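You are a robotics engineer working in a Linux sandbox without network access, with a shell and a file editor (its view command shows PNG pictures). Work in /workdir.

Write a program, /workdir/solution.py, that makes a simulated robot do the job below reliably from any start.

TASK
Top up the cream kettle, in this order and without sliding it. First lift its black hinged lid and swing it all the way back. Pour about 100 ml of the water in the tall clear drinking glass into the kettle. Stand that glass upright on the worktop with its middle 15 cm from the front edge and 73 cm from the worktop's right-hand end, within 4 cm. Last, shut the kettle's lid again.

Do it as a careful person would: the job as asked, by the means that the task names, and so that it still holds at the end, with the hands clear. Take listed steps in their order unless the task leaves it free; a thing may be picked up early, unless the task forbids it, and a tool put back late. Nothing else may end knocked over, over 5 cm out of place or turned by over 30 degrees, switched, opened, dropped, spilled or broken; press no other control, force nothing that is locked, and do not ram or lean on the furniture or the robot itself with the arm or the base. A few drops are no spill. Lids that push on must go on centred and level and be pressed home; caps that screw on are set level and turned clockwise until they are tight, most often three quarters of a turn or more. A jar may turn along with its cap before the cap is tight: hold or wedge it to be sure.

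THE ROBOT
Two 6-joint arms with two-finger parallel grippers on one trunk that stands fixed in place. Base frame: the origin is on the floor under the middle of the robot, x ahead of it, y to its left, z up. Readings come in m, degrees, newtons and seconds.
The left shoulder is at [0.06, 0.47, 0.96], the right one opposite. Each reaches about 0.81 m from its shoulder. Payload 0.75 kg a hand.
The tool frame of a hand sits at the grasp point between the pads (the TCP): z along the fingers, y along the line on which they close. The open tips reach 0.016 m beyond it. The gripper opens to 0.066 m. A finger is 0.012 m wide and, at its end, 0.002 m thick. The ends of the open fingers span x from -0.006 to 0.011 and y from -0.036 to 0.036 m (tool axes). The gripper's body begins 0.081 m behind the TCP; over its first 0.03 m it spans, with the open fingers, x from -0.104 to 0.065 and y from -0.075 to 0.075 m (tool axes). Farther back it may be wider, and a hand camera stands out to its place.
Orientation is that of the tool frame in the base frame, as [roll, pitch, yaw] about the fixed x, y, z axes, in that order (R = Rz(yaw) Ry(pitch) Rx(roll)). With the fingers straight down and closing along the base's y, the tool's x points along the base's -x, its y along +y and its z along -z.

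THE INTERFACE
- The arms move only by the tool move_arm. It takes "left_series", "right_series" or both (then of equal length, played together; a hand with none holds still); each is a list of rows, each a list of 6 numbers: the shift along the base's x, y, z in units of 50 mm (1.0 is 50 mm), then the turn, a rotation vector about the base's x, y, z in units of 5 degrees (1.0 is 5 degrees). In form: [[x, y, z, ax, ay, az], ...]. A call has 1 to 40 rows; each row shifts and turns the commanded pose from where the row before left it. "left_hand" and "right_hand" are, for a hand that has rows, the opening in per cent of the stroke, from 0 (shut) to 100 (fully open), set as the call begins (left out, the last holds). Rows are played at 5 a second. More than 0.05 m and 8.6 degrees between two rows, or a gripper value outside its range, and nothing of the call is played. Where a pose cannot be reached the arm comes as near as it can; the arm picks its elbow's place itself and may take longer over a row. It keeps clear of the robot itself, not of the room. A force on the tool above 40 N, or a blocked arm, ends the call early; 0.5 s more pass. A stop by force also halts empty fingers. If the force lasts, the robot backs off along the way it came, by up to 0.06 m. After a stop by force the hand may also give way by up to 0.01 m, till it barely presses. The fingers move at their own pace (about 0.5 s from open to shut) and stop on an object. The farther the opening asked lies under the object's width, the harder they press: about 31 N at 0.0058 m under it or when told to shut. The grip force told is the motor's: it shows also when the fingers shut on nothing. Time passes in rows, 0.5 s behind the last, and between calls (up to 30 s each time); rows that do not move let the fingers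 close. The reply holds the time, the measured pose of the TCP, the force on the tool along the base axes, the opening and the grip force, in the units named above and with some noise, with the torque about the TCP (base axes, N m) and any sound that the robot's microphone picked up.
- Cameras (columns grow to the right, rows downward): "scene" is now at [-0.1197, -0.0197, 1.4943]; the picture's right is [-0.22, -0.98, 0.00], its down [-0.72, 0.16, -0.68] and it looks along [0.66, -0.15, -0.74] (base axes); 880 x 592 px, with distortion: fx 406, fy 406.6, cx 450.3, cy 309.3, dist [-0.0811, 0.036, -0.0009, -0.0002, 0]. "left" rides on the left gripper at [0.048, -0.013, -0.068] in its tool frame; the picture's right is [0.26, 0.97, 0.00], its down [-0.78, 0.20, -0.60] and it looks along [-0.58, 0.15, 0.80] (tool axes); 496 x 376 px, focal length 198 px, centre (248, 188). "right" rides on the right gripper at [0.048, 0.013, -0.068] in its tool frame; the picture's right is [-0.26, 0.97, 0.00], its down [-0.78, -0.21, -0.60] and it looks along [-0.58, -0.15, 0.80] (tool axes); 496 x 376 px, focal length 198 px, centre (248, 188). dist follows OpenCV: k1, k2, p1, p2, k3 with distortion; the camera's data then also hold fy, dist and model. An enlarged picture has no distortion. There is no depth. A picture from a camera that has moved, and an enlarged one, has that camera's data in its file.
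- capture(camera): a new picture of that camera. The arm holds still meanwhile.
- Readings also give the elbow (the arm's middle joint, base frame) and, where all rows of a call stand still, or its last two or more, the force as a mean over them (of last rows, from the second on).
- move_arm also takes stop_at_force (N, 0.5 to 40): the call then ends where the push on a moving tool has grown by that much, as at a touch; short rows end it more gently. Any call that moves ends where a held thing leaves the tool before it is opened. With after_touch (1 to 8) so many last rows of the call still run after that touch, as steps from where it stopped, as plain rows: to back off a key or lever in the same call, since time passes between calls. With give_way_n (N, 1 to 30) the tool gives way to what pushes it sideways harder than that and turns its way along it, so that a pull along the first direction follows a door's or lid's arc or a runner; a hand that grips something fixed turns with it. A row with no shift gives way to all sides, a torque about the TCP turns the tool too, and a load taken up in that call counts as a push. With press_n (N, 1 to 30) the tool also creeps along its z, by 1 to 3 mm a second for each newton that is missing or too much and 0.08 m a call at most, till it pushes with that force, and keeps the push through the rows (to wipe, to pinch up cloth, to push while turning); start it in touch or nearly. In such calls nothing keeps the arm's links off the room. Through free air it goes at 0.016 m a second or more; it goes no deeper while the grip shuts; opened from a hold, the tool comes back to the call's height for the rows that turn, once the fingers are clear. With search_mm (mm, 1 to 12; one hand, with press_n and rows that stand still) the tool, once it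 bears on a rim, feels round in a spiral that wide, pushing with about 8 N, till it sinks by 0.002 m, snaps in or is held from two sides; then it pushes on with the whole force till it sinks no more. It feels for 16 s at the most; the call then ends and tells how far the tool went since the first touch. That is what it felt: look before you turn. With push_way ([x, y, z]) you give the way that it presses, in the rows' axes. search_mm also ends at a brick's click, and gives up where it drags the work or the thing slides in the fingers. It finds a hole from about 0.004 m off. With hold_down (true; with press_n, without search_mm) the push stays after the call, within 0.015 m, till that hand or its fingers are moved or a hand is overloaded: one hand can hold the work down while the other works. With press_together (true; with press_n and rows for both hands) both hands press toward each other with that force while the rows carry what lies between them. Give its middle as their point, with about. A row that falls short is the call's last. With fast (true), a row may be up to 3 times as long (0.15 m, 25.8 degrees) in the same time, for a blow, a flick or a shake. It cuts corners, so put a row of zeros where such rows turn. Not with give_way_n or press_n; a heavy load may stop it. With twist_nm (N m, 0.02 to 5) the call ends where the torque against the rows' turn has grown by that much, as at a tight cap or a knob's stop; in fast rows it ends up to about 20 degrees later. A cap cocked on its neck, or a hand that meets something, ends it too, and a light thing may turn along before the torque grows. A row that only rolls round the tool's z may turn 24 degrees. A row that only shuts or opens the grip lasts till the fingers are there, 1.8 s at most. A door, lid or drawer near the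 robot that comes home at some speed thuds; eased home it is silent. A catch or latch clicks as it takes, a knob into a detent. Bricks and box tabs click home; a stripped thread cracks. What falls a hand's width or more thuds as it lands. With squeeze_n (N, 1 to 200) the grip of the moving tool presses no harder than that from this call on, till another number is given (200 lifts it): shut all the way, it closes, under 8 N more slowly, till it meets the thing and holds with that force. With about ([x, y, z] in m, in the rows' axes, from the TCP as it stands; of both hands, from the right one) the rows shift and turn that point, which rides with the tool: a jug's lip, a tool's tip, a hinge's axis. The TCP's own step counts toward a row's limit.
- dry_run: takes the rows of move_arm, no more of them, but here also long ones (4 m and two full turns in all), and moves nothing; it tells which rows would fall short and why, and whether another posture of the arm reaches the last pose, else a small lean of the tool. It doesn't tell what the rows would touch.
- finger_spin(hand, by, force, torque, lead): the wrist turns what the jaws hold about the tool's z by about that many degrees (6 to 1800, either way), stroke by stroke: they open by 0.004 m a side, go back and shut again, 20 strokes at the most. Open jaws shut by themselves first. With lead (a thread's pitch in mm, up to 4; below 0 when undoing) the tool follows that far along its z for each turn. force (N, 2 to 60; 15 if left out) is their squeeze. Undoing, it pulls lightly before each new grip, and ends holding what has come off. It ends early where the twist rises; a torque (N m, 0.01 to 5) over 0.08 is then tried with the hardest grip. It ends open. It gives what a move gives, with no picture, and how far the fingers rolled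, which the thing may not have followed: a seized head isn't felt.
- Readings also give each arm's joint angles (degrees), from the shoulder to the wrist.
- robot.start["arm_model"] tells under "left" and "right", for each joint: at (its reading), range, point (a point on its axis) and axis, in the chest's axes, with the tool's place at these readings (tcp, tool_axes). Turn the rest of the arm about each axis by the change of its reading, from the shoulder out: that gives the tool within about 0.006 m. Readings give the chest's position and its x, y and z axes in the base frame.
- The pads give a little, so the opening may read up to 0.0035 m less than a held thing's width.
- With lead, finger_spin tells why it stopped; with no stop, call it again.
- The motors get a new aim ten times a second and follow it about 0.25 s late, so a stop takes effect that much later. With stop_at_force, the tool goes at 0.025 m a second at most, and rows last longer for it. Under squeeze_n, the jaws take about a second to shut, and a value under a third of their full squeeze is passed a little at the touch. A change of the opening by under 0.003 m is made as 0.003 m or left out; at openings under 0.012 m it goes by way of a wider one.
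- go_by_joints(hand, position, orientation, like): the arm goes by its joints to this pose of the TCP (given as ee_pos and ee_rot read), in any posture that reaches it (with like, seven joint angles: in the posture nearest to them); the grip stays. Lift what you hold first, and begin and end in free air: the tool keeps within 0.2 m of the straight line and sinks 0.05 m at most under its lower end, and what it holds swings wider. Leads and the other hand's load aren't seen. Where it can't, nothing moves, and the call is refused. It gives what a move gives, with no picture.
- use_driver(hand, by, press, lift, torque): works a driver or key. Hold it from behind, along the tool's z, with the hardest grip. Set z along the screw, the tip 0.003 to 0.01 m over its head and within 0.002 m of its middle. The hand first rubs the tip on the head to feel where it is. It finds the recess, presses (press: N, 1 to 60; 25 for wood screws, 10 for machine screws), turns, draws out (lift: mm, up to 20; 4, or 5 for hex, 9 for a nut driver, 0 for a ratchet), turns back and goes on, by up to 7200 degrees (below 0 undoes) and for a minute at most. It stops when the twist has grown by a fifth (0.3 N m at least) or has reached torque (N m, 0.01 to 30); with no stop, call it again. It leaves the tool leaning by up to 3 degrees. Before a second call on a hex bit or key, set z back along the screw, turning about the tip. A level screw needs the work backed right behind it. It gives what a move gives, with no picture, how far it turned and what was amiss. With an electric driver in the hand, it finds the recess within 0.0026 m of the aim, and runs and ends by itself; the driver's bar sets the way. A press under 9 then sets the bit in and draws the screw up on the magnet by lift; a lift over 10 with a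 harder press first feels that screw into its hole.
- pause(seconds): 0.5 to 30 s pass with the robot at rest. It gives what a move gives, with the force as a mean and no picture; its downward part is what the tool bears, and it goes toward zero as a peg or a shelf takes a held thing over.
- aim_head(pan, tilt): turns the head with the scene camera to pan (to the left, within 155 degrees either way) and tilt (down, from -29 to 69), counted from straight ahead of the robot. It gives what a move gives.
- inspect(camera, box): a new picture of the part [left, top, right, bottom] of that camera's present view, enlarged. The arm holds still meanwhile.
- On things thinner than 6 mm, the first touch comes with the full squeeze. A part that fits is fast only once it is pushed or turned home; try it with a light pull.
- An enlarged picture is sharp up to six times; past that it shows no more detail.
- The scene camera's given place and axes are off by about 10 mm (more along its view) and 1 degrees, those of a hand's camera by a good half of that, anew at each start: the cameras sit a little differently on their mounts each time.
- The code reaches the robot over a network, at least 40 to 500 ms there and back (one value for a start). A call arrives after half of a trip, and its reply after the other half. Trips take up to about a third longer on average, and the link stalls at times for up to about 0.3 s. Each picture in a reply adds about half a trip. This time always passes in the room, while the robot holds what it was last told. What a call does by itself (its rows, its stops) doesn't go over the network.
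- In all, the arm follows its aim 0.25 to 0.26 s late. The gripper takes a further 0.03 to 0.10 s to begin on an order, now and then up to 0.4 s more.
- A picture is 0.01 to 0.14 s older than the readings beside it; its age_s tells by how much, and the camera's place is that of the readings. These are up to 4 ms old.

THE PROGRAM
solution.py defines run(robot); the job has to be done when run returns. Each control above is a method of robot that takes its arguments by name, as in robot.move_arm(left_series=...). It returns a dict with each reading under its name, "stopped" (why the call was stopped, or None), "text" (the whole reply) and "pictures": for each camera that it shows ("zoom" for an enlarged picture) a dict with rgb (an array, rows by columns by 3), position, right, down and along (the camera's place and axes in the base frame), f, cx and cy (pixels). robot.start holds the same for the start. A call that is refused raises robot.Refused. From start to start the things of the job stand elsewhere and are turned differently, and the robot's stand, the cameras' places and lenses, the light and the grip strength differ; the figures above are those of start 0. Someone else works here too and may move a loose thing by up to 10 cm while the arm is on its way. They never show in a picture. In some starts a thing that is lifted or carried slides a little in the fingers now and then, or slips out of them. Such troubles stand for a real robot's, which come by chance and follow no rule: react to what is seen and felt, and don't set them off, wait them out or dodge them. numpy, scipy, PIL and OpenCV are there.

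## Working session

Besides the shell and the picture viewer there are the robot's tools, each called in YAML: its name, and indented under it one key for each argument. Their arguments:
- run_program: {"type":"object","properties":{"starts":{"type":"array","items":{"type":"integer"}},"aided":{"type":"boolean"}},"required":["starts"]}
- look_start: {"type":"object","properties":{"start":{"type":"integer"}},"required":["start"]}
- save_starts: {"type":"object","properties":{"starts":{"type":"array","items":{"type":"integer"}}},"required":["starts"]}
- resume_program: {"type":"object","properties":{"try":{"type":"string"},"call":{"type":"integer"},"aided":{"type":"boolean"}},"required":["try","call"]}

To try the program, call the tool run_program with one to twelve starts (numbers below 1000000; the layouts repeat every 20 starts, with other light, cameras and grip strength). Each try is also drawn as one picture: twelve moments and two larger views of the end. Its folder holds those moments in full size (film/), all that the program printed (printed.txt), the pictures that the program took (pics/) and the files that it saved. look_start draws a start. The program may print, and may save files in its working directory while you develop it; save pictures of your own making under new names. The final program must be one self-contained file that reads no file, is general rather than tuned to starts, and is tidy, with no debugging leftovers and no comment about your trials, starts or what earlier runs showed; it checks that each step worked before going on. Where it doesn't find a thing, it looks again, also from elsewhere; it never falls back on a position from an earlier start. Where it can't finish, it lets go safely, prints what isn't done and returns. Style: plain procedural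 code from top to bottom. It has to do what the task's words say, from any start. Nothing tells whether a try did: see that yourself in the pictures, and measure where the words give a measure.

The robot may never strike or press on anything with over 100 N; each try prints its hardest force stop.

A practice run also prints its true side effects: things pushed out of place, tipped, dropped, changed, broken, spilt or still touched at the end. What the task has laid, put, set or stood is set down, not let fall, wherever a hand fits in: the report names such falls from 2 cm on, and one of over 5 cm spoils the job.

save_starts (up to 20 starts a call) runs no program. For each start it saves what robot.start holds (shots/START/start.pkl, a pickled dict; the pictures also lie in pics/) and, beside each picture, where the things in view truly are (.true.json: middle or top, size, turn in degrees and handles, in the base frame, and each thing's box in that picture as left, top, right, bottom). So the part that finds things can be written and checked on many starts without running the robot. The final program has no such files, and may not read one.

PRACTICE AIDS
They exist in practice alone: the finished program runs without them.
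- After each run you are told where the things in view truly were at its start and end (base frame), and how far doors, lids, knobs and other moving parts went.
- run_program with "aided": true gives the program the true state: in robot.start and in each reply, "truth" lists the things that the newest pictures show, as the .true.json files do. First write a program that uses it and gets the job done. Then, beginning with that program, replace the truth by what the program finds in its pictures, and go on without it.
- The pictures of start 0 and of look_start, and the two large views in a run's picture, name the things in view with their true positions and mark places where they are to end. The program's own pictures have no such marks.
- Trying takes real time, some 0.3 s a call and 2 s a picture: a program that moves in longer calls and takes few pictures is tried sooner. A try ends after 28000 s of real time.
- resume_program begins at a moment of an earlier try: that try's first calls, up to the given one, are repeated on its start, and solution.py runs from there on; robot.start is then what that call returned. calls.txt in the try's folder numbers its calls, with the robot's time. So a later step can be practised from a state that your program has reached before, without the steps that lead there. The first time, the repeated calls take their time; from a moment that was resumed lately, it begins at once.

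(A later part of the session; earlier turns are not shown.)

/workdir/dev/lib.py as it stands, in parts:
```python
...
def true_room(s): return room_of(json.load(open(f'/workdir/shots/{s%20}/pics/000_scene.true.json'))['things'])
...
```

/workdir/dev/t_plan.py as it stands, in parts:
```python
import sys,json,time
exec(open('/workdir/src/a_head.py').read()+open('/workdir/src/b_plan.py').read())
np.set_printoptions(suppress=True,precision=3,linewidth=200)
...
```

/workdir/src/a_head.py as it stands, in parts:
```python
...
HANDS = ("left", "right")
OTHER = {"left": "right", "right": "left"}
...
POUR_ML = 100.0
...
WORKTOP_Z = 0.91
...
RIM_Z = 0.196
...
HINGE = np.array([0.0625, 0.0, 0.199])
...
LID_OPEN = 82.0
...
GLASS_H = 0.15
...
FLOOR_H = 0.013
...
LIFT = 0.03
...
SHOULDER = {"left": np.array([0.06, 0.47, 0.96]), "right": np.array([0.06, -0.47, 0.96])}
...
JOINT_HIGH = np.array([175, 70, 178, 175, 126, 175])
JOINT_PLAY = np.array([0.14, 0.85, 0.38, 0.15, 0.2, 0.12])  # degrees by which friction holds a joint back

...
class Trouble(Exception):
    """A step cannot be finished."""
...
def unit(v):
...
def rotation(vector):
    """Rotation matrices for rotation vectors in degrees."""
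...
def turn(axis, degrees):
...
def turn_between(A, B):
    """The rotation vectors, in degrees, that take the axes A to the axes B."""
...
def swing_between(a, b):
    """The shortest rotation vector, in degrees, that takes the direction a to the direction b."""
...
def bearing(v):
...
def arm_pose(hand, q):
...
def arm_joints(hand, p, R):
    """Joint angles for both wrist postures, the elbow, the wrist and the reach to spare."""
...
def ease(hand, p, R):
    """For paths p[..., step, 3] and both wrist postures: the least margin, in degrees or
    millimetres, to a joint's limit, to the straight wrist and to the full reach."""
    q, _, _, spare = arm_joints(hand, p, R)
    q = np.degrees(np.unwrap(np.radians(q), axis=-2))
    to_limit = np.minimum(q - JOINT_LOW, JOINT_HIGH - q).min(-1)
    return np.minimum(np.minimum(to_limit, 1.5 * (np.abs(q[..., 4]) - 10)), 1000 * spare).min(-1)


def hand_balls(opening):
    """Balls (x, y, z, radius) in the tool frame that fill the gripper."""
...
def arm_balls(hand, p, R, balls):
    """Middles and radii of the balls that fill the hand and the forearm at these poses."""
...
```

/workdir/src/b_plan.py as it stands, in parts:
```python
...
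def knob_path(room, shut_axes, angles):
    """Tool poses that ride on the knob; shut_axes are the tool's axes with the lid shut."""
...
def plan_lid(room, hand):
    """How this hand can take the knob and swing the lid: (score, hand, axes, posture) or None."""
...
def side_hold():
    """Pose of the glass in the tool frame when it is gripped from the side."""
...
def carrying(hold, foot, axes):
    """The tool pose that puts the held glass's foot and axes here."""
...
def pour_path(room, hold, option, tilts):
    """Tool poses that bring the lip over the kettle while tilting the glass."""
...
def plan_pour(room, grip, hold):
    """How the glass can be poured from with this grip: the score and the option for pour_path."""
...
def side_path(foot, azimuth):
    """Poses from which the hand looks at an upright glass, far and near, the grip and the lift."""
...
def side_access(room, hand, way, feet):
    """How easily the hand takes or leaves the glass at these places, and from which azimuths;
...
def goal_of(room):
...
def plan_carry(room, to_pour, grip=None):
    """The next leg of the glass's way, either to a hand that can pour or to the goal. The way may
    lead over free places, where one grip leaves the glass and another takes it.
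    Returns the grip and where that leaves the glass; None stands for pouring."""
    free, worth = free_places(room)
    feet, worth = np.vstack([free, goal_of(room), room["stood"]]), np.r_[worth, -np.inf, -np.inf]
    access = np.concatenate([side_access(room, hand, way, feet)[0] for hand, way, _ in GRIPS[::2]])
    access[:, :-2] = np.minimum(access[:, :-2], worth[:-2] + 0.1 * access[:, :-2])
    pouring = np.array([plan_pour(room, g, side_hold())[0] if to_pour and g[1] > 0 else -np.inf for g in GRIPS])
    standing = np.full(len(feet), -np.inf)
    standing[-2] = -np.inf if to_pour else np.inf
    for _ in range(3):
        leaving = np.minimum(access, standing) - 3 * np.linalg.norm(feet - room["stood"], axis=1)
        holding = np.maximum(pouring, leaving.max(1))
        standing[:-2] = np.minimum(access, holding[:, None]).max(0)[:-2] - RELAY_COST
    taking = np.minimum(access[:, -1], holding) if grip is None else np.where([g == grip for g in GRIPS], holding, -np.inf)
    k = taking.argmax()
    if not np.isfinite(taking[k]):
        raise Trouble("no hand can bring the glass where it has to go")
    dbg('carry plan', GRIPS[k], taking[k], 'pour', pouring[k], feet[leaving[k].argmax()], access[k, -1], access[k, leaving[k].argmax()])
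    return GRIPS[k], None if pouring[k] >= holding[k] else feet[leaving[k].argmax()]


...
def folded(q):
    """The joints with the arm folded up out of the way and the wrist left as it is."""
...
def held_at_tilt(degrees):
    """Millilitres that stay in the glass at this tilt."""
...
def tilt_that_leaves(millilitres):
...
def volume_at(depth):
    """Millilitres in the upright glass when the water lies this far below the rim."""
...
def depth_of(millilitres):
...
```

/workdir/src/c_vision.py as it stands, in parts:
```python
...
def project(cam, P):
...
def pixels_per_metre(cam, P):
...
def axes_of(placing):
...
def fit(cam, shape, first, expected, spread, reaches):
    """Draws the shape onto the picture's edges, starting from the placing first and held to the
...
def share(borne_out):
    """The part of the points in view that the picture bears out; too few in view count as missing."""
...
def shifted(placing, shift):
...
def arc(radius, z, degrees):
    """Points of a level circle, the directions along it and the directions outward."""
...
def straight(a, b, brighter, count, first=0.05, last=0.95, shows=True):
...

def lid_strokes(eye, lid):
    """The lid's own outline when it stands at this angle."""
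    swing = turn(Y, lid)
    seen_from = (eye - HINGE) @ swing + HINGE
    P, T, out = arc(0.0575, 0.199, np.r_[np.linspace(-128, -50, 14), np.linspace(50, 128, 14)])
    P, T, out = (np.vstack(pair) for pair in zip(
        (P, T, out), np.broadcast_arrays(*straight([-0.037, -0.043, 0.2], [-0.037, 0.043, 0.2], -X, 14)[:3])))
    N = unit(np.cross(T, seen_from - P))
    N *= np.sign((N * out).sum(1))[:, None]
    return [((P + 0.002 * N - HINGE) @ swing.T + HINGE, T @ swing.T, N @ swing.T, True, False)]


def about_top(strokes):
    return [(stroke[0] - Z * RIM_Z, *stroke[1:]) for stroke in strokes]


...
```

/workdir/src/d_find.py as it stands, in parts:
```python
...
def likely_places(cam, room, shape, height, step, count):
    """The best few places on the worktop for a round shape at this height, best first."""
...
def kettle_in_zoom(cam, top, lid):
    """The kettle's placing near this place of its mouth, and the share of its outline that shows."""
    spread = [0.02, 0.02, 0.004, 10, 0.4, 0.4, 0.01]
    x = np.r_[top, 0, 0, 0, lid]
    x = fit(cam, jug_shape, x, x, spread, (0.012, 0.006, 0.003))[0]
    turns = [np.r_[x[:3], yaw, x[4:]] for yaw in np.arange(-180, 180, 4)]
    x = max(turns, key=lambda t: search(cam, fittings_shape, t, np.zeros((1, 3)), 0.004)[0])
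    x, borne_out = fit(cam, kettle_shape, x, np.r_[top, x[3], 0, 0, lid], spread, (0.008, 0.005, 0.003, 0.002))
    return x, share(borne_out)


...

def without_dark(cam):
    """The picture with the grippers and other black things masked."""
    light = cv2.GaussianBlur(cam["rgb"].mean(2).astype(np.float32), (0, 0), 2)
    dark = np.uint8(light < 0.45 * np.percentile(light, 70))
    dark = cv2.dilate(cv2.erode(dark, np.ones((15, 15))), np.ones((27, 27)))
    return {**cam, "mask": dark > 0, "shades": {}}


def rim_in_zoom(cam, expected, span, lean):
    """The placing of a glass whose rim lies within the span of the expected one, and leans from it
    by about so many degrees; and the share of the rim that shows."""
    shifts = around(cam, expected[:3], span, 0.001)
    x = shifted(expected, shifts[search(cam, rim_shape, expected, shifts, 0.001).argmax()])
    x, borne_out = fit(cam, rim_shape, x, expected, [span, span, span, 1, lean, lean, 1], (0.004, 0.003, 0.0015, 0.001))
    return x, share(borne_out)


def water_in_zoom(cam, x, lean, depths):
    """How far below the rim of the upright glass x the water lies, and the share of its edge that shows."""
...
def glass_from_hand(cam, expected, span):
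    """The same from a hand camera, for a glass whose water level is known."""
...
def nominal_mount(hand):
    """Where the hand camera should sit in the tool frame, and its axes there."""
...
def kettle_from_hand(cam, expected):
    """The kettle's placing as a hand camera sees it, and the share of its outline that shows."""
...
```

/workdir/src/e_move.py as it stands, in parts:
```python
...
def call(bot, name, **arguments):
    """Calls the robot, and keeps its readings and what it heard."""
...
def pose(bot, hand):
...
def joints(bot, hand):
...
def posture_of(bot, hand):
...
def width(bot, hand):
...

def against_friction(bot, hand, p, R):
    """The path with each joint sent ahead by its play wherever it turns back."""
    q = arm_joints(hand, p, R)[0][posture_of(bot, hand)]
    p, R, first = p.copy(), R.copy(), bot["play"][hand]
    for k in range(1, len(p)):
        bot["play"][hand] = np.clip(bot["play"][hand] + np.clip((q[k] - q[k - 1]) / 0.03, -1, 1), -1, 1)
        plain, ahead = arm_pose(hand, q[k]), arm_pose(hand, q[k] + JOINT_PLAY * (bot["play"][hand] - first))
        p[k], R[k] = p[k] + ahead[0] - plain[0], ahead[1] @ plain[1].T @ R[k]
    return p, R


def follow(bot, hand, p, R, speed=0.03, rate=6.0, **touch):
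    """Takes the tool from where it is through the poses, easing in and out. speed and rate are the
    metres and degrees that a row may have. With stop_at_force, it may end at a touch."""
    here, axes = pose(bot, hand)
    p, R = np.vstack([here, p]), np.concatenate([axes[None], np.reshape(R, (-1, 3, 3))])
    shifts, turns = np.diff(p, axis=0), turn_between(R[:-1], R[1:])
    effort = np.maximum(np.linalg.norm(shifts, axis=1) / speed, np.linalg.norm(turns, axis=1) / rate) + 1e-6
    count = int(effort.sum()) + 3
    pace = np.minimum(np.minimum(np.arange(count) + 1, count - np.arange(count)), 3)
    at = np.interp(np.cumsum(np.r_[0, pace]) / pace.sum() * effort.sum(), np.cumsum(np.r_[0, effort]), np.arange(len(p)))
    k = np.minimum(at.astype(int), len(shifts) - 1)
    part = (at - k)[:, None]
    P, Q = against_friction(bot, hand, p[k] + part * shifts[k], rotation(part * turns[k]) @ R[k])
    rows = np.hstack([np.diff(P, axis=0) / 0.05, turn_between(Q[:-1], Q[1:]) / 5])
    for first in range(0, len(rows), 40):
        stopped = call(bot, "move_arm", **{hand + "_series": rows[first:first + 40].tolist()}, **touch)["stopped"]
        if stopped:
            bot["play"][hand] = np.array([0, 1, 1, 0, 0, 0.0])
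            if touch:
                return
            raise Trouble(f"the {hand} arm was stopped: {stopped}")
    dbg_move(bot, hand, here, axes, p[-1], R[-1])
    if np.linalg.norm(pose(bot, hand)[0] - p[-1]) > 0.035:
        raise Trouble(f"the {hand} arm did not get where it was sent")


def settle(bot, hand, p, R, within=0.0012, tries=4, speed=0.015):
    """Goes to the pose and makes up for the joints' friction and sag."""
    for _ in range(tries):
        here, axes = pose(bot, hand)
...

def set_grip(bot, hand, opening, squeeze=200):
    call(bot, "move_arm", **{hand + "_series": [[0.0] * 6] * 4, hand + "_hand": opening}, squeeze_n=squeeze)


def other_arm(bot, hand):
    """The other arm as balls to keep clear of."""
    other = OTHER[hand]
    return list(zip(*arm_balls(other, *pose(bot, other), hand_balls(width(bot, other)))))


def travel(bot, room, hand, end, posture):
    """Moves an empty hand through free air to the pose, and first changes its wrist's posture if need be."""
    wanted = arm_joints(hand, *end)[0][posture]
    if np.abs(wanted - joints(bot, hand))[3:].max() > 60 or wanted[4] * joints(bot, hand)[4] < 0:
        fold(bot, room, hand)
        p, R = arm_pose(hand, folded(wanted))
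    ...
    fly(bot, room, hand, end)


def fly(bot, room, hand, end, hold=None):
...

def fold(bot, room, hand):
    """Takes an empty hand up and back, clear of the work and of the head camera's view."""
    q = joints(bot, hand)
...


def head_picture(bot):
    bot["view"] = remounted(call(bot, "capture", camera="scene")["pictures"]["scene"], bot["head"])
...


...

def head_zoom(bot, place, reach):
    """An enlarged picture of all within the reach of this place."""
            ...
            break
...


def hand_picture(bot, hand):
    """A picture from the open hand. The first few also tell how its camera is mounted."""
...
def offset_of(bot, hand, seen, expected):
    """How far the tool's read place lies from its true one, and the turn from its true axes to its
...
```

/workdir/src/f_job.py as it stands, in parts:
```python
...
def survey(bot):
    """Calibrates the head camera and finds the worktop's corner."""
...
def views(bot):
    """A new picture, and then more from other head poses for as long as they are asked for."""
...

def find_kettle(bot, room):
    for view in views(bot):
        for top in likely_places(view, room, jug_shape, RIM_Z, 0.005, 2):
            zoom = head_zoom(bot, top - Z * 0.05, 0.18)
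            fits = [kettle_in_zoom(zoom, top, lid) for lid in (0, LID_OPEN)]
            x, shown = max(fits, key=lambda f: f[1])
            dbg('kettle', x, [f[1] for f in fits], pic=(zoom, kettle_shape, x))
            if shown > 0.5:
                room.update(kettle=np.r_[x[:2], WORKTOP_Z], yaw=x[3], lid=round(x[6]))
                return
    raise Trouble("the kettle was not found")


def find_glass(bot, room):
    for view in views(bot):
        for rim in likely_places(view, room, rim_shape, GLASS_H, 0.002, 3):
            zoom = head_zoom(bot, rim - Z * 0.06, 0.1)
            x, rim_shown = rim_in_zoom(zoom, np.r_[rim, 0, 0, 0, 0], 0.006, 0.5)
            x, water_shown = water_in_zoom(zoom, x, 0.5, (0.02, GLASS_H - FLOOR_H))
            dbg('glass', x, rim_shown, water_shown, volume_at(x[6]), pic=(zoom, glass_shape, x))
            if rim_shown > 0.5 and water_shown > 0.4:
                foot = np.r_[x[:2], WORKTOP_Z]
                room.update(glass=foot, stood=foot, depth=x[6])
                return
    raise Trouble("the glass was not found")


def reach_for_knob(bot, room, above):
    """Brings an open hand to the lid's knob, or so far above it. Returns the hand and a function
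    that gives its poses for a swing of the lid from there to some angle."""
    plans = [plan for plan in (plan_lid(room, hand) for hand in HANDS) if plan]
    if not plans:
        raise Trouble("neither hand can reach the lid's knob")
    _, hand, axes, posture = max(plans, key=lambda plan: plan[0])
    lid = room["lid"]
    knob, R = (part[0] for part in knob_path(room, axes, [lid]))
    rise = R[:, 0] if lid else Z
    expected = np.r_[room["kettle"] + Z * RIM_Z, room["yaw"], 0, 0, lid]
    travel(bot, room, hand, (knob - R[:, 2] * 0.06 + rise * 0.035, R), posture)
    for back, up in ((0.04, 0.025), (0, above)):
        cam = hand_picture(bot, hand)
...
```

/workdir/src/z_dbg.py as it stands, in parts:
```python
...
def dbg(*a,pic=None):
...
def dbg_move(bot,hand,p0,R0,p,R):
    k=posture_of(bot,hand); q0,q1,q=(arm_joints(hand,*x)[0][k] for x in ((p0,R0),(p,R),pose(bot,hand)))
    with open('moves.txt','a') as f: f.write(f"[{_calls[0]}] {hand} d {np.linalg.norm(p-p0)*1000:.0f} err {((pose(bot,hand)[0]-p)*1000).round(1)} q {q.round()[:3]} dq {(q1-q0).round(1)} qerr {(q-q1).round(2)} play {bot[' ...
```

```bash
cd /workdir && python3 - <<'E'
s=open('src/a_head.py').read()
s=s.replace('''    millimetres, to a joint's limit, to the straight wrist and to the full reach."""''','''    millimetres, to a joint's limit, to the straight wrist and to the reach at which the joints'
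    friction begins to read as a hard push."""''')
s=s.replace("1000 * spare).min(-1)","1000 * (spare - 0.03)).min(-1)")
s=s.replace("JOINT_PLAY = np.array([0.14, 0.85, 0.38, 0.15, 0.2, 0.12])  # degrees by which friction holds a joint back",
"JOINT_PLAY = np.array([0.14, 0.8, 0.38, 0.15, 0.2, 0.12])  # degrees by which friction holds a joint back\nSHOULDER_SAG = 4.0  # degrees for each metre that the wrist is held out")
open('src/a_head.py','w').write(s)

s=open('src/c_vision.py').read()
a=s.index('def lid_strokes'); b=s.index('def about_top')
s=s[:a]+'''def lid_edge(radius, z, front):
    """Points round the lid at one height, which is cut straight in front, as for arc."""
    side, half = np.linspace(50, np.degrees(np.arccos(front / radius)) - 2, 14), np.sqrt(radius ** 2 - front ** 2)
    cut = np.broadcast_arrays(*straight([front, -half, z], [front, half, z], -X, 14)[:3])
    return [np.vstack(pair) for pair in zip(arc(radius, z, np.r_[-side, side]), cut)]


def lid_strokes(eye, lid):
    """The lid's own outline when it stands at this angle: its rounded edge, or the plug under it."""
    swing = turn(Y, lid)
    (edge, T, out), plug = lid_edge(0.0565, 0.198, -0.038), lid_edge(0.051, 0.189, -0.034)[0]
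    N = unit(np.cross(T, (eye - HINGE) @ swing + HINGE - edge))
    N *= np.sign((N * out).sum(1))[:, None]
    edge = edge + 0.002 * N
    P = np.where(((edge - plug) * N).sum(1, keepdims=True) > 0, edge, plug)
    return [((P - HINGE) @ swing.T + HINGE, T @ swing.T, N @ swing.T, True, False)]


'''+s[b:]
open('src/c_vision.py','w').write(s)

s=open('src/d_find.py').read()
s=s.replace('''    x, borne_out = fit(cam, kettle_shape, x, np.r_[top, x[3], 0, 0, lid], spread, (0.008, 0.005, 0.003, 0.002))
''','''    spread[6] = 8 if lid else 0.01
    x, borne_out = fit(cam, kettle_shape, x, np.r_[top, x[3], 0, 0, lid], spread, (0.012, 0.008, 0.005, 0.003, 0.002))
''')
a=s.index('def without_dark'); b=s.index('def rim_in_zoom')
s=s[:a]+'''def without_arms(cam, balls):
    """The enlarged picture with all that is black and lies near these balls masked."""
    light = cv2.GaussianBlur(cam["rgb"].mean(2).astype(np.float32), (0, 0), 2)
    near = np.zeros(light.shape, np.uint8)
    for middle, radius in balls:
        if (middle - cam["position"]) @ cam["along"] > 0.1:
            reach = (radius + 0.02) * pixels_per_metre(cam, middle[None])
            cv2.circle(near, [int(v) for v in project(cam, middle)], int(reach), 1, -1)
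    dark = near * (light < 0.5 * np.percentile(light, 70))
    dark = cv2.dilate(cv2.erode(dark, np.ones((11, 11))), np.ones((23, 23)))
    return {**cam, "mask": dark > 0, "shades": {}}


'''+s[b:]
open('src/d_find.py','w').write(s)

s=open('src/e_move.py').read()
a=s.index('def against_friction'); b=s.index('def set_grip')
s=s[:a]+'''def against_friction(bot, hand, p, R):
    """The path with each joint sent ahead by its play wherever it turns back, and by its sag."""
    q, _, wrist, _ = arm_joints(hand, p, R)
    q, held_out = q[posture_of(bot, hand)], np.linalg.norm((wrist - SHOULDER[hand])[:, :2], axis=1)
    p, R, first = p.copy(), R.copy(), bot["play"][hand]
    for k in range(1, len(p)):
        bot["play"][hand] = np.clip(bot["play"][hand] + np.clip((q[k] - q[k - 1]) / 0.03, -1, 1), -1, 1)
        lead = JOINT_PLAY * (bot["play"][hand] - first)
        lead[1] -= SHOULDER_SAG * (held_out[k] - held_out[0])
        plain, ahead = arm_pose(hand, q[k]), arm_pose(hand, q[k] + lead)
        p[k], R[k] = p[k] + ahead[0] - plain[0], ahead[1] @ plain[1].T @ R[k]
    return p, R


def play(bot, hand, p, R, speed, rate, **options):
    """Takes the tool from where it is through the poses, easing in and out. speed and rate are the
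    metres and degrees that a row may have. Returns why it was stopped, or None."""
    here, axes = pose(bot, hand)
    p, R = np.vstack([here, p]), np.concatenate([axes[None], np.reshape(R, (-1, 3, 3))])
    shifts, turns = np.diff(p, axis=0), turn_between(R[:-1], R[1:])
    effort = np.maximum(np.linalg.norm(shifts, axis=1) / speed, np.linalg.norm(turns, axis=1) / rate) + 1e-6
    count = int(effort.sum()) + 3
    pace = np.minimum(np.minimum(np.arange(count) + 1, (count - np.arange(count)) ** 1.5 / 2), 3)
    pace = np.r_[pace, [3] * int(effort.sum() > 3)][np.argsort(np.r_[np.arange(count), [count / 2] * int(effort.sum() > 3)])]
    at = np.interp(np.cumsum(np.r_[0, pace, [0] * 2 * int(count > 6)]) / pace.sum() * effort.sum(),
                   np.cumsum(np.r_[0, effort]), np.arange(len(p)))
    k = np.minimum(at.astype(int), len(shifts) - 1)
    part = (at - k)[:, None]
    P, Q = against_friction(bot, hand, p[k] + part * shifts[k], rotation(part * turns[k]) @ R[k])
    rows = np.hstack([np.diff(P, axis=0) / 0.05, turn_between(Q[:-1], Q[1:]) / 5])
    for first in range(0, len(rows), 40):
        stopped = call(bot, "move_arm", **{hand + "_series": rows[first:first + 40].tolist()}, **options)["stopped"]
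        if stopped:
            bot["play"][hand] = np.array([0, 1, 1, 0, 0, 0.0])
            return stopped
    dbg_move(bot, hand, here, axes, p[-1], R[-1])


def follow(bot, hand, p, R, speed=0.03, rate=6.0):
    """The same for a move that has to reach its end."""
    stopped = play(bot, hand, p, R, speed, rate)
    if stopped:
        raise Trouble(f"the {hand} arm was stopped: {stopped}")
    if np.linalg.norm(pose(bot, hand)[0] - np.reshape(p, (-1, 3))[-1]) > 0.035:
        raise Trouble(f"the {hand} arm did not get where it was sent")


def settle(bot, hand, p, R, within=(3, 3, 3), tries=4, speed=0.012):
    """Goes to the pose, to within so many millimetres along each of the tool's axes."""
    for _ in range(tries):
        here, axes = pose(bot, hand)
        if (1000 * np.abs((p - here) @ R) < within).all() and np.linalg.norm(turn_between(axes, R)) < 1.5:
            break
        follow(bot, hand, p, R, speed, 4.0)


'''+s[b:]
s=s.replace('''    count = int(effort.sum()) + 3
    pace = np.minimum(np.minimum(np.arange(count) + 1, (count - np.arange(count)) ** 1.5 / 2), 3)
    pace = np.r_[pace, [3] * int(effort.sum() > 3)][np.argsort(np.r_[np.arange(count), [count / 2] * int(effort.sum() > 3)])]
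    at = np.interp(np.cumsum(np.r_[0, pace, [0] * 2 * int(count > 6)]) / pace.sum() * effort.sum(),
                   np.cumsum(np.r_[0, effort]), np.arange(len(p)))
''','''    count = int(effort.sum()) + 3
    pace = np.minimum(np.minimum(np.arange(count) + 1, count - np.arange(count)), 3)
    pace = np.r_[0, pace, [0] * min(count // 5, 3)]
    at = np.interp(np.cumsum(pace) / pace.sum() * effort.sum(), np.cumsum(np.r_[0, effort]), np.arange(len(p)))
''')
a=s.index('def other_arm'); b=s.index('def travel')
s=s[:a]+'''def balls_of(bot, hand):
    """The arm as it stands, as a list of middles and radii."""
    return list(zip(*arm_balls(hand, *pose(bot, hand), hand_balls(width(bot, hand)))))


'''+s[b:]
s=s.replace("other_arm(bot, hand)","balls_of(bot, OTHER[hand])")
s=s.replace('''def head_zoom(bot, place, reach):''','''def head_zoom(bot, place, reach):''')
open('src/e_move.py','w').write(s)

s=open('src/f_job.py').read()
head=s[:s.index('def find_kettle')]
open('src/f_job.py','w').write(head+'''def find_kettle(bot, room):
    for view in views(bot):
        for top in likely_places(view, room, jug_shape, RIM_Z, 0.005, 2):
            zoom = head_zoom(bot, top - Z * 0.05, 0.18)
            fits = [kettle_in_zoom(zoom, top, lid) for lid in (0, LID_OPEN)]
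            x, shown = max(fits, key=lambda f: f[1])
            dbg('kettle', x, [f[1] for f in fits], pic=(zoom, kettle_shape, x))
            if shown > 0.5:
                room.update(kettle=np.r_[x[:2], WORKTOP_Z], yaw=x[3], lid=min(round(x[6]), LID_OPEN))
                return
    raise Trouble("the kettle was not found")


def find_glass(bot, room):
    for view in views(bot):
        for rim in likely_places(view, room, rim_shape, GLASS_H, 0.002, 3):
            zoom = head_zoom(bot, rim - Z * 0.06, 0.1)
            x, rim_shown = rim_in_zoom(zoom, np.r_[rim, 0, 0, 0, 0], 0.006, 0.5)
            x, water_shown = water_in_zoom(zoom, x, 0.5, (0.02, GLASS_H - FLOOR_H))
            dbg('glass', x, rim_shown, water_shown, volume_at(x[6]), pic=(zoom, glass_shape, x))
            if rim_shown > 0.5 and water_shown > 0.4:
                foot = np.r_[x[:2], WORKTOP_Z]
                room.update(glass=foot, stood=foot, depth=x[6])
                return
    raise Trouble("the glass was not found")


def kettle_placing(room):
    return np.r_[room["kettle"] + Z * RIM_Z, room["yaw"], 0, 0, room["lid"]]


def check_kettle(bot, room, hand):
    """Makes sure that the kettle still stands where it was, with its lid up."""
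    expected = kettle_placing(room)
    zoom = without_arms(head_zoom(bot, expected[:3] - Z * 0.05, 0.18), balls_of(bot, hand))
    x, borne_out = fit(zoom, kettle_shape, expected, expected, [0.005] * 3 + [3, 0.4, 0.4, 3], (0.006, 0.003, 0.002))
    dbg('kettle check', x - expected, share(borne_out), share(borne_out[-42:]), pic=({**zoom, 'rgb': zoom['rgb'] * np.where(zoom['mask'][..., None], [1, .5, .5], 1)}, kettle_shape, x))
    if share(borne_out) < 0.4 or np.linalg.norm((x - expected)[:2]) > 0.008:
        raise Trouble("the kettle is not as it was")


def reach_for_knob(bot, room, above):
    """Brings an open hand to the lid's knob, or so far above it. Returns the hand and a function
    that gives its poses for a swing of the lid between two angles."""
    plans = [plan for plan in (plan_lid(room, hand) for hand in HANDS) if plan]
    if not plans:
        raise Trouble("neither hand can reach the lid's knob")
    _, hand, axes, posture = max(plans, key=lambda plan: plan[0])
    knob, R = (part[0] for part in knob_path(room, axes, [room["lid"]]))
    rise = R[:, 0] if room["lid"] else Z
    expected = kettle_placing(room)
    travel(bot, room, hand, (knob - R[:, 2] * 0.06 + rise * 0.04, R), posture)
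    for back, up in ((0.04, 0.025), (0, above)):
        cam = hand_picture(bot, hand)
        seen, shown = kettle_from_hand(cam, expected)
        off, turned = offset_of(bot, hand, seen, expected)
        dbg('knob look', hand, shown, off, turn_between(np.eye(3), turned), pic=(cam, kettle_shape, seen))
        if shown < (0.35 if room["lid"] else 0.5):
            raise Trouble("the kettle is not where it was")
        settle(bot, hand, knob + off - R[:, 2] * back + rise * up, turned @ R, (3, 3, 3) if up else (1.8, 1, 2))
    here, held = pose(bot, hand)

    def swing(first, last):
        p, Q = knob_path(room, axes, np.linspace(first, last, 22)[1:])
        return here + (p - knob) @ turned.T, turned @ Q @ R.T @ turned.T @ held

    return hand, swing


def leave_lid(bot, room, hand):
    here, R = pose(bot, hand)
    follow(bot, hand, here - R[:, 2] * 0.06 + R[:, 0] * 0.025, R)
    dbg('released', bot['heard']); bot['heard'] = []
    fold(bot, room, hand)


def open_lid(bot, room):
    """Lifts the lid by its knob and swings it back. The last stretch goes past the lid's stop with
    a grip so light that it slips before the kettle moves."""
    hand, swing = reach_for_knob(bot, room, 0)
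    set_grip(bot, hand, 0, 4)
    dbg('knob grip', width(bot, hand))
    if not 0.012 < width(bot, hand) < 0.03:
        raise Trouble("the lid's knob was missed")
    follow(bot, hand, *swing(0, LID_OPEN - 8), 0.01, 3.5)
    dbg('swung', width(bot, hand), bot['now'][hand + '_grasp_force'], bot['now'][hand + '_ft_force'])
    play(bot, hand, *swing(LID_OPEN - 8, LID_OPEN + 5), 0.003, 2.0, squeeze_n=1)
    dbg('swung', width(bot, hand), bot['now'][hand + '_grasp_force'], bot['now'][hand + '_ft_force'], pic=(call(bot, "capture", camera=hand)["pictures"][hand], None, None))
    set_grip(bot, hand, 100)
    room["lid"] = LID_OPEN
    leave_lid(bot, room, hand)


def shut_lid(bot, room):
    """Tips the lid forward with the open fingers, which cannot drag the kettle, till it sinks shut."""
    hand, swing = reach_for_knob(bot, room, 0.006)
    follow(bot, hand, *swing(room["lid"], 35), 0.006, 3.0)
    room["lid"] = 0
    leave_lid(bot, room, hand)


def azimuth_at(room, grip, foot):
    score, azimuth = (part[grip[2], 0] for part in side_access(room, *grip[:2], foot[None]))
    if not np.isfinite(score):
        raise Trouble("the glass's place is out of reach")
    return azimuth


def take_glass(bot, room, grip):
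    """Lines the open fingers up with the standing glass, grips it and lifts it."""
    hand, foot = grip[0], room["glass"]
    p, R = side_path(foot, azimuth_at(room, grip, foot))
    travel(bot, room, hand, (p[0], R[0]), grip[2])
    expected = np.r_[foot + Z * GLASS_H, 0, 0, 0, room["depth"]]
    guess, span = expected, 0.024
    for k, least in ((1, 1.0), (1, 0.5), (2, 0.5)):
        cam = hand_picture(bot, hand)
        seen, rim_shown, water_shown = glass_from_hand(cam, guess, span)
        off, turned = offset_of(bot, hand, seen, expected)
        dbg('glass look', hand, rim_shown, water_shown, off, turn_between(np.eye(3), turned), seen[6], pic=(cam, glass_shape, seen))
        if rim_shown + water_shown < least:
            raise Trouble("the glass is not where it was")
        settle(bot, hand, p[k] + off, turned @ R[k], (3, 1, 3), 4 if k == 1 else 2)
        guess, span = shifted(expected, off), 0.009
    dbg('at glass', (pose(bot, hand)[0] - p[2] - off) @ R[2], bot['now'][hand + '_ft_force'])
    set_grip(bot, hand, 0)
    dbg('glass grip', width(bot, hand), bot['now'][hand + '_grasp_force'])
    if not holds_glass(bot, hand):
        raise Trouble("the glass was missed")
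    bot.update(grip=grip, hold=side_hold())
    room["glass"] = None
    here, R = pose(bot, hand)
    follow(bot, hand, here + Z * LIFT, R, 0.008)
    look_at_held_glass(bot)


def holds_glass(bot, hand):
    return 0.05 < width(bot, hand) < 0.0645


def look_at_held_glass(bot):
    """Measures how the upright glass lies in the hand. Returns the picture and the placing, or None."""
    hand, (foot, axes) = bot["grip"][0], bot["hold"]
    if not holds_glass(bot, hand):
        raise Trouble("the glass slipped out")
    p, R = pose(bot, hand)
    zoom = head_zoom(bot, p + R @ (foot + axes[:, 2] * 0.09), 0.105)
    p, R = pose(bot, hand)
    rim, axes = p + R @ (foot + axes[:, 2] * GLASS_H), R @ axes
    x, shown = rim_in_zoom(zoom, np.r_[rim, 0, swing_between(Z, axes[:, 2])[:2], 0], 0.025, 4)
    axis = axes_of(x)[:, 2]
    dbg('held', hand, (x[:3] - rim) * 1000, swing_between(axes[:, 2], axis), shown, width(bot, hand), pic=(zoom, rim_shape, x))
    if shown < 0.5:
        return None
    bot["hold"] = R.T @ (x[:3] - axis * GLASS_H - p), R.T @ rotation(swing_between(axes[:, 2], axis)) @ axes
    return zoom, x


def hover(bot, room, foot):
    """Brings the glass to just above this place, and returns its axes there."""
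    hand = bot["grip"][0]
    axes = turn(Z, azimuth_at(room, bot["grip"], foot))
    fly(bot, room, hand, carrying(bot["hold"], foot + Z * LIFT, axes), bot["hold"])
    look_at_held_glass(bot)
    settle(bot, hand, *carrying(bot["hold"], foot + Z * 0.015, axes), tries=2)
    return axes


def put_glass(bot, room, foot):
    """Stands the glass on the worktop, lets go and takes the hand away."""
    hand = bot["grip"][0]
    axes = hover(bot, room, foot)
    look_at_held_glass(bot)
    follow(bot, hand, *carrying(bot["hold"], foot + Z * 0.003, axes), 0.004)
    dbg('near', pose(bot, hand)[0] - carrying(bot["hold"], foot, axes)[0], bot['now'][hand + '_ft_force'])
    play(bot, hand, *carrying(bot["hold"], foot - Z * 0.01, axes), 0.003, 2.0, stop_at_force=7)
    dbg('down', pose(bot, hand)[0] - carrying(bot["hold"], foot, axes)[0], bot['now'][hand + '_ft_force'])
    room["glass"] = foot
    let_go(bot, room, hand)
    fold(bot, room, hand)


def let_go(bot, room, hand):
    """Opens the hand and draws it straight back."""
    set_grip(bot, hand, 100)
    bot["grip"] = None
    here, R = pose(bot, hand)
    follow(bot, hand, here - turn(Z, bearing(R[:, 2]))[:, 0] * 0.06 + Z * 0.01, R, 0.01)


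def poured(room):
    return room["full"] - volume_at(room["depth"])


def tilt_of_glass(bot):
    return np.degrees(np.arccos((pose(bot, bot["grip"][0])[1] @ bot["hold"][1])[2, 2]))


def tip_glass(bot, room, option, tilt):
    """Tilts the glass over the kettle as far as this, lets the water run, and rights it again.
    Returns the tilt that was reached."""
    hand, hold = bot["grip"][0], bot["hold"]
    brim = min(tilt_that_leaves(volume_at(room["depth"])), tilt) - 6
    try:
        follow(bot, hand, *pour_path(room, hold, option, np.linspace(0, brim, 20)), 0.02, 5.0)
        p, R = pour_path(room, hold, option, np.linspace(brim, tilt, 8))
        follow(bot, hand, p, R, 0.004, 1.0)
        dbg('pouring', tilt, pic=(head_zoom(bot, room['kettle'] + Z * .2, .18), None, None))
        call(bot, "pause", seconds=2.0)
        dbg('tilt', tilt, 'reached', tilt_of_glass(bot), pose(bot, hand)[0] - p[-1], bot['heard'])
        return tilt_of_glass(bot)
    finally:
        follow(bot, hand, *pour_path(room, hold, option, np.linspace(tilt_of_glass(bot), 0, 24)[1:]), 0.02, 5.0)


def pour(bot, room):
    """Pours what is missing, going by the tilt, and then reads the water level above the worktop."""
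    hand = bot["grip"][0]
    score, option = plan_pour(room, bot["grip"], bot["hold"])
    if option is None:
        raise Trouble("the kettle cannot be reached with the glass")
    dbg('pour plan', score, option)
    fly(bot, room, hand, [part[0] for part in pour_path(room, bot["hold"], option, [0])], bot["hold"])
    check_kettle(bot, room, hand)
    look_at_held_glass(bot)
    reached = tip_glass(bot, room, option, tilt_that_leaves(room["full"] - POUR_ML + 3) + room["lag"])
    likely = depth_of(held_at_tilt(reached - room["lag"]))
    room["depth"] = max(room["depth"], likely)
    hover(bot, room, room["stood"])
    look = look_at_held_glass(bot)
    if look:
        zoom = without_arms(look[0], balls_of(bot, hand))
        x, shown = water_in_zoom(zoom, look[1], 1, (likely - 0.015, min(likely + 0.012, GLASS_H - FLOOR_H)))
        dbg('level', shown, 'likely', volume_at(likely), 'seen', volume_at(x[6]), pic=({**zoom, 'rgb': zoom['rgb'] * np.where(zoom['mask'][..., None], [1, .5, .5], 1)}, glass_shape, x))
        if shown > 0.4:
            room["depth"] = x[6]
            room["lag"] = reached - tilt_that_leaves(volume_at(x[6]))
    dbg('poured', poured(room), 'lag', room['lag'])


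def next_step(bot, room):
    """Looks round and does what is due. Returns True once nothing is left to do."""
    find_kettle(bot, room)
    find_glass(bot, room)
    room.setdefault("full", volume_at(room["depth"]))
    to_pour = poured(room) < POUR_ML - 20
    dbg('STEP poured', poured(room), 'lid', room['lid'], 'to goal', room['glass'] - goal_of(room))
    if to_pour and not room["lid"]:
        open_lid(bot, room)
    elif to_pour and room["lid"] < LID_OPEN - 12:
        shut_lid(bot, room)
    elif to_pour or np.linalg.norm(room["glass"] - goal_of(room)) > 0.02:
        grip, foot = plan_carry(room, to_pour)
        take_glass(bot, room, grip)
        if foot is None:
            for _ in range(3):
                if poured(room) < POUR_ML - 12:
                    pour(bot, room)
            _, foot = plan_carry(room, False, grip)
        put_glass(bot, room, foot)
    elif room["lid"]:
        shut_lid(bot, room)
    else:
        return True


def recover(bot, room):
    """Stands a held glass back where it was taken, and takes both hands clear."""
    if bot["grip"] and holds_glass(bot, bot["grip"][0]):
        put_glass(bot, room, room["stood"])
    for hand in HANDS:
        if not is_folded(bot, hand):
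            let_go(bot, room, hand)
            dbg('recover', pic=(head_picture(bot), None, None))
            here, R = pose(bot, hand)
            follow(bot, hand, here + Z * np.clip(WORKTOP_Z + 0.26 - here[2], 0.01, 0.16), R, 0.02)
            fold(bot, room, hand)


def run(robot):
    bot = {"robot": robot, "now": robot.start, "heard": [], "head": np.zeros(6), "grip": None,
           "play": {hand: np.zeros(6) for hand in HANDS},
           "mount": {hand: (*nominal_mount(hand), 0.0) for hand in HANDS},
           "fingers": {hand: [robot.start["pictures"][hand]] for hand in HANDS}}
    room = survey(bot)
    room.update(lag=0.0)
    troubles = 0
    for _ in range(14):
        try:
            if next_step(bot, room):
                print("done")
                return
        except Trouble as trouble:
            dbg('TROUBLE', trouble, pic=(head_picture(bot), None, None))
            print(trouble)
            troubles += 1
            if troubles > 3: return
            try:
                recover(bot, room)
            except Trouble as trouble:
                dbg('TROUBLE IN RECOVERY', trouble); return
''')
s=open('src/e_move.py').read()
a=s.index('def fold(');b=s.index('def head_picture')
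s=s[:a]+'''def is_folded(bot, hand):
    return np.abs(folded(joints(bot, hand)) - joints(bot, hand)).max() < 25


def fold(bot, room, hand):
    """Takes an empty hand up and back, clear of the work and of the head camera's view."""
    if not is_folded(bot, hand):
        fly(bot, room, hand, arm_pose(hand, folded(joints(bot, hand))))


'''+s[b:]
open('src/e_move.py','w').write(s)
s=open('src/z_dbg.py').read()
s=s.replace("""play {bot['play'][hand].round(1)}""","""F {np.linalg.norm(bot['now'][hand+'_ft_force']):.0f} spare {arm_joints(hand,p,R)[3]*1000:.0f}""")
open('src/z_dbg.py','w').write(s)
E
src/mk.sh; cd dev; python3 t_chain.py | sed 's/carry plan//; s/pour -inf//' | awk '/kettle/{printf "\n%s ",$0;next}{gsub(/ +/," ");printf "|%s",$0}' | cut -c1-330; cat > t_lid.py <<'E'
from lib import *
for s in range(20):
    room=true_room(s); print(s,[(h,round(float(p[0]),1),int(bearing(p[2][:,2]))) if p else None for h in HANDS for p in [plan_lid(room,h)]],end='; ')
E
python3 t_lid.py
```

```text
0 kettle [ 0.15 -0.09] 68 edge 0.29 | ('right', 1, 0) 14.7 pour 14.7 [ 0.445 -0.25 0.91 ] 18.83 18.83| ('right', 1, 0) 4.69 [ 0.445 -0.25 0.91 ] 18.83 18.83| ('right', -1, 0) 10.71 [0.385 0.05 0.91 ] 17.59 17.83| ('left', 1, 0) 18.49 [0.44 0.15 0.91] 18.83 18.83| t 1.3
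1 kettle [ 0.19 -0.03] -70 edge 0.24 | ('right', -1, 0) 7.47 [0.295 0.05 0.91 ] 17.83 14.71| ('left', 1, 0) 14.7 pour 14.7 [0.295 0.05 0.91 ] 18.83 14.81| ('left', 1, 0) 18.42 [0.39 0.15 0.91] 18.83 18.83| t 1.2
2 kettle [0.18 0.02] -24 edge 0.24 | ('right', 1, 1) 13.44 pour 13.44 [ 0.415 -0.32 0.91 ] 18.83 18.83| ('right', 1, 1) 9.78 [ 0.355 -0.18 0.91 ] 18.83 18.83| ('left', -1, 0) 16.29 [0.39 0.2 0.91] 16.29 17.83| t 1.0
3 kettle [ 0.16 -0.05] -165 edge 0.34 
0 [('left', 9.8, -34), None]; 1 [None, ('right', 18.2, 0)]; 2 [None, ('right', 19.4, 83)]; 3 [('left', 12.2, -39), ('right', 19.4, 73)]; 4 [('left', 19.4, -41), None]; 5 [None, ('right', 19.4, 1)]; 6 [None, None]; 7 [('left', 19.4, -30), ('right', 10.2, -15)]; 8 [('left', 4.1, -85), None]; 9 [('left', 18.2, -86), ('right', 2.4, 120)]; 10 [('left', 18.2, -102), ('right', 19.4, 71)]; 11 [('left', 13.2, 5), ('right', 18.2, 20)]; 12 [('left', -17.6, -38), None]; 13 [('left', 19.4, -97), None]; 14 [('left', 15.1, -25), None]; 15 [('left', 4.3, -20), None]; 16 [('left', 19.4, -26), None]; 17 [None, ('right', 19.4, 24)]; 18 [('left', 18.2, -24), None]; 19 [None, ('right', 19.4, 2)]; Traceback (most recent call last):
  File "/workdir/dev/t_chain.py", line 7, in <module>
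    g,foot=plan_carry(room,to_pour)
           ~~~~~~~~~~^^^^^^^^^^^^^^
  File "/workdir/src/b_plan.py", line 152, in plan_carry
    raise Trouble("no hand can bring the glass where it has to go")
lib.Trouble: no hand can bring the glass where it has to go
```

```bash
cd /workdir && wc -l src/*.py && ls runs | tail -20
```

```text
  228 src/a_head.py
  205 src/b_plan.py
  265 src/c_vision.py
  181 src/d_find.py
  164 src/e_move.py
  329 src/f_job.py
   23 src/z_dbg.py
 1395 total
007_start10
007_start2
008_start0
008_start11
008_start13
008_start15
008_start17
008_start3
008_start6
008_start7
009_start0
010_start0
010_start1
011_start0
011_start1
012_start0
012_start1
012_start2
013_start1
013_start2
```

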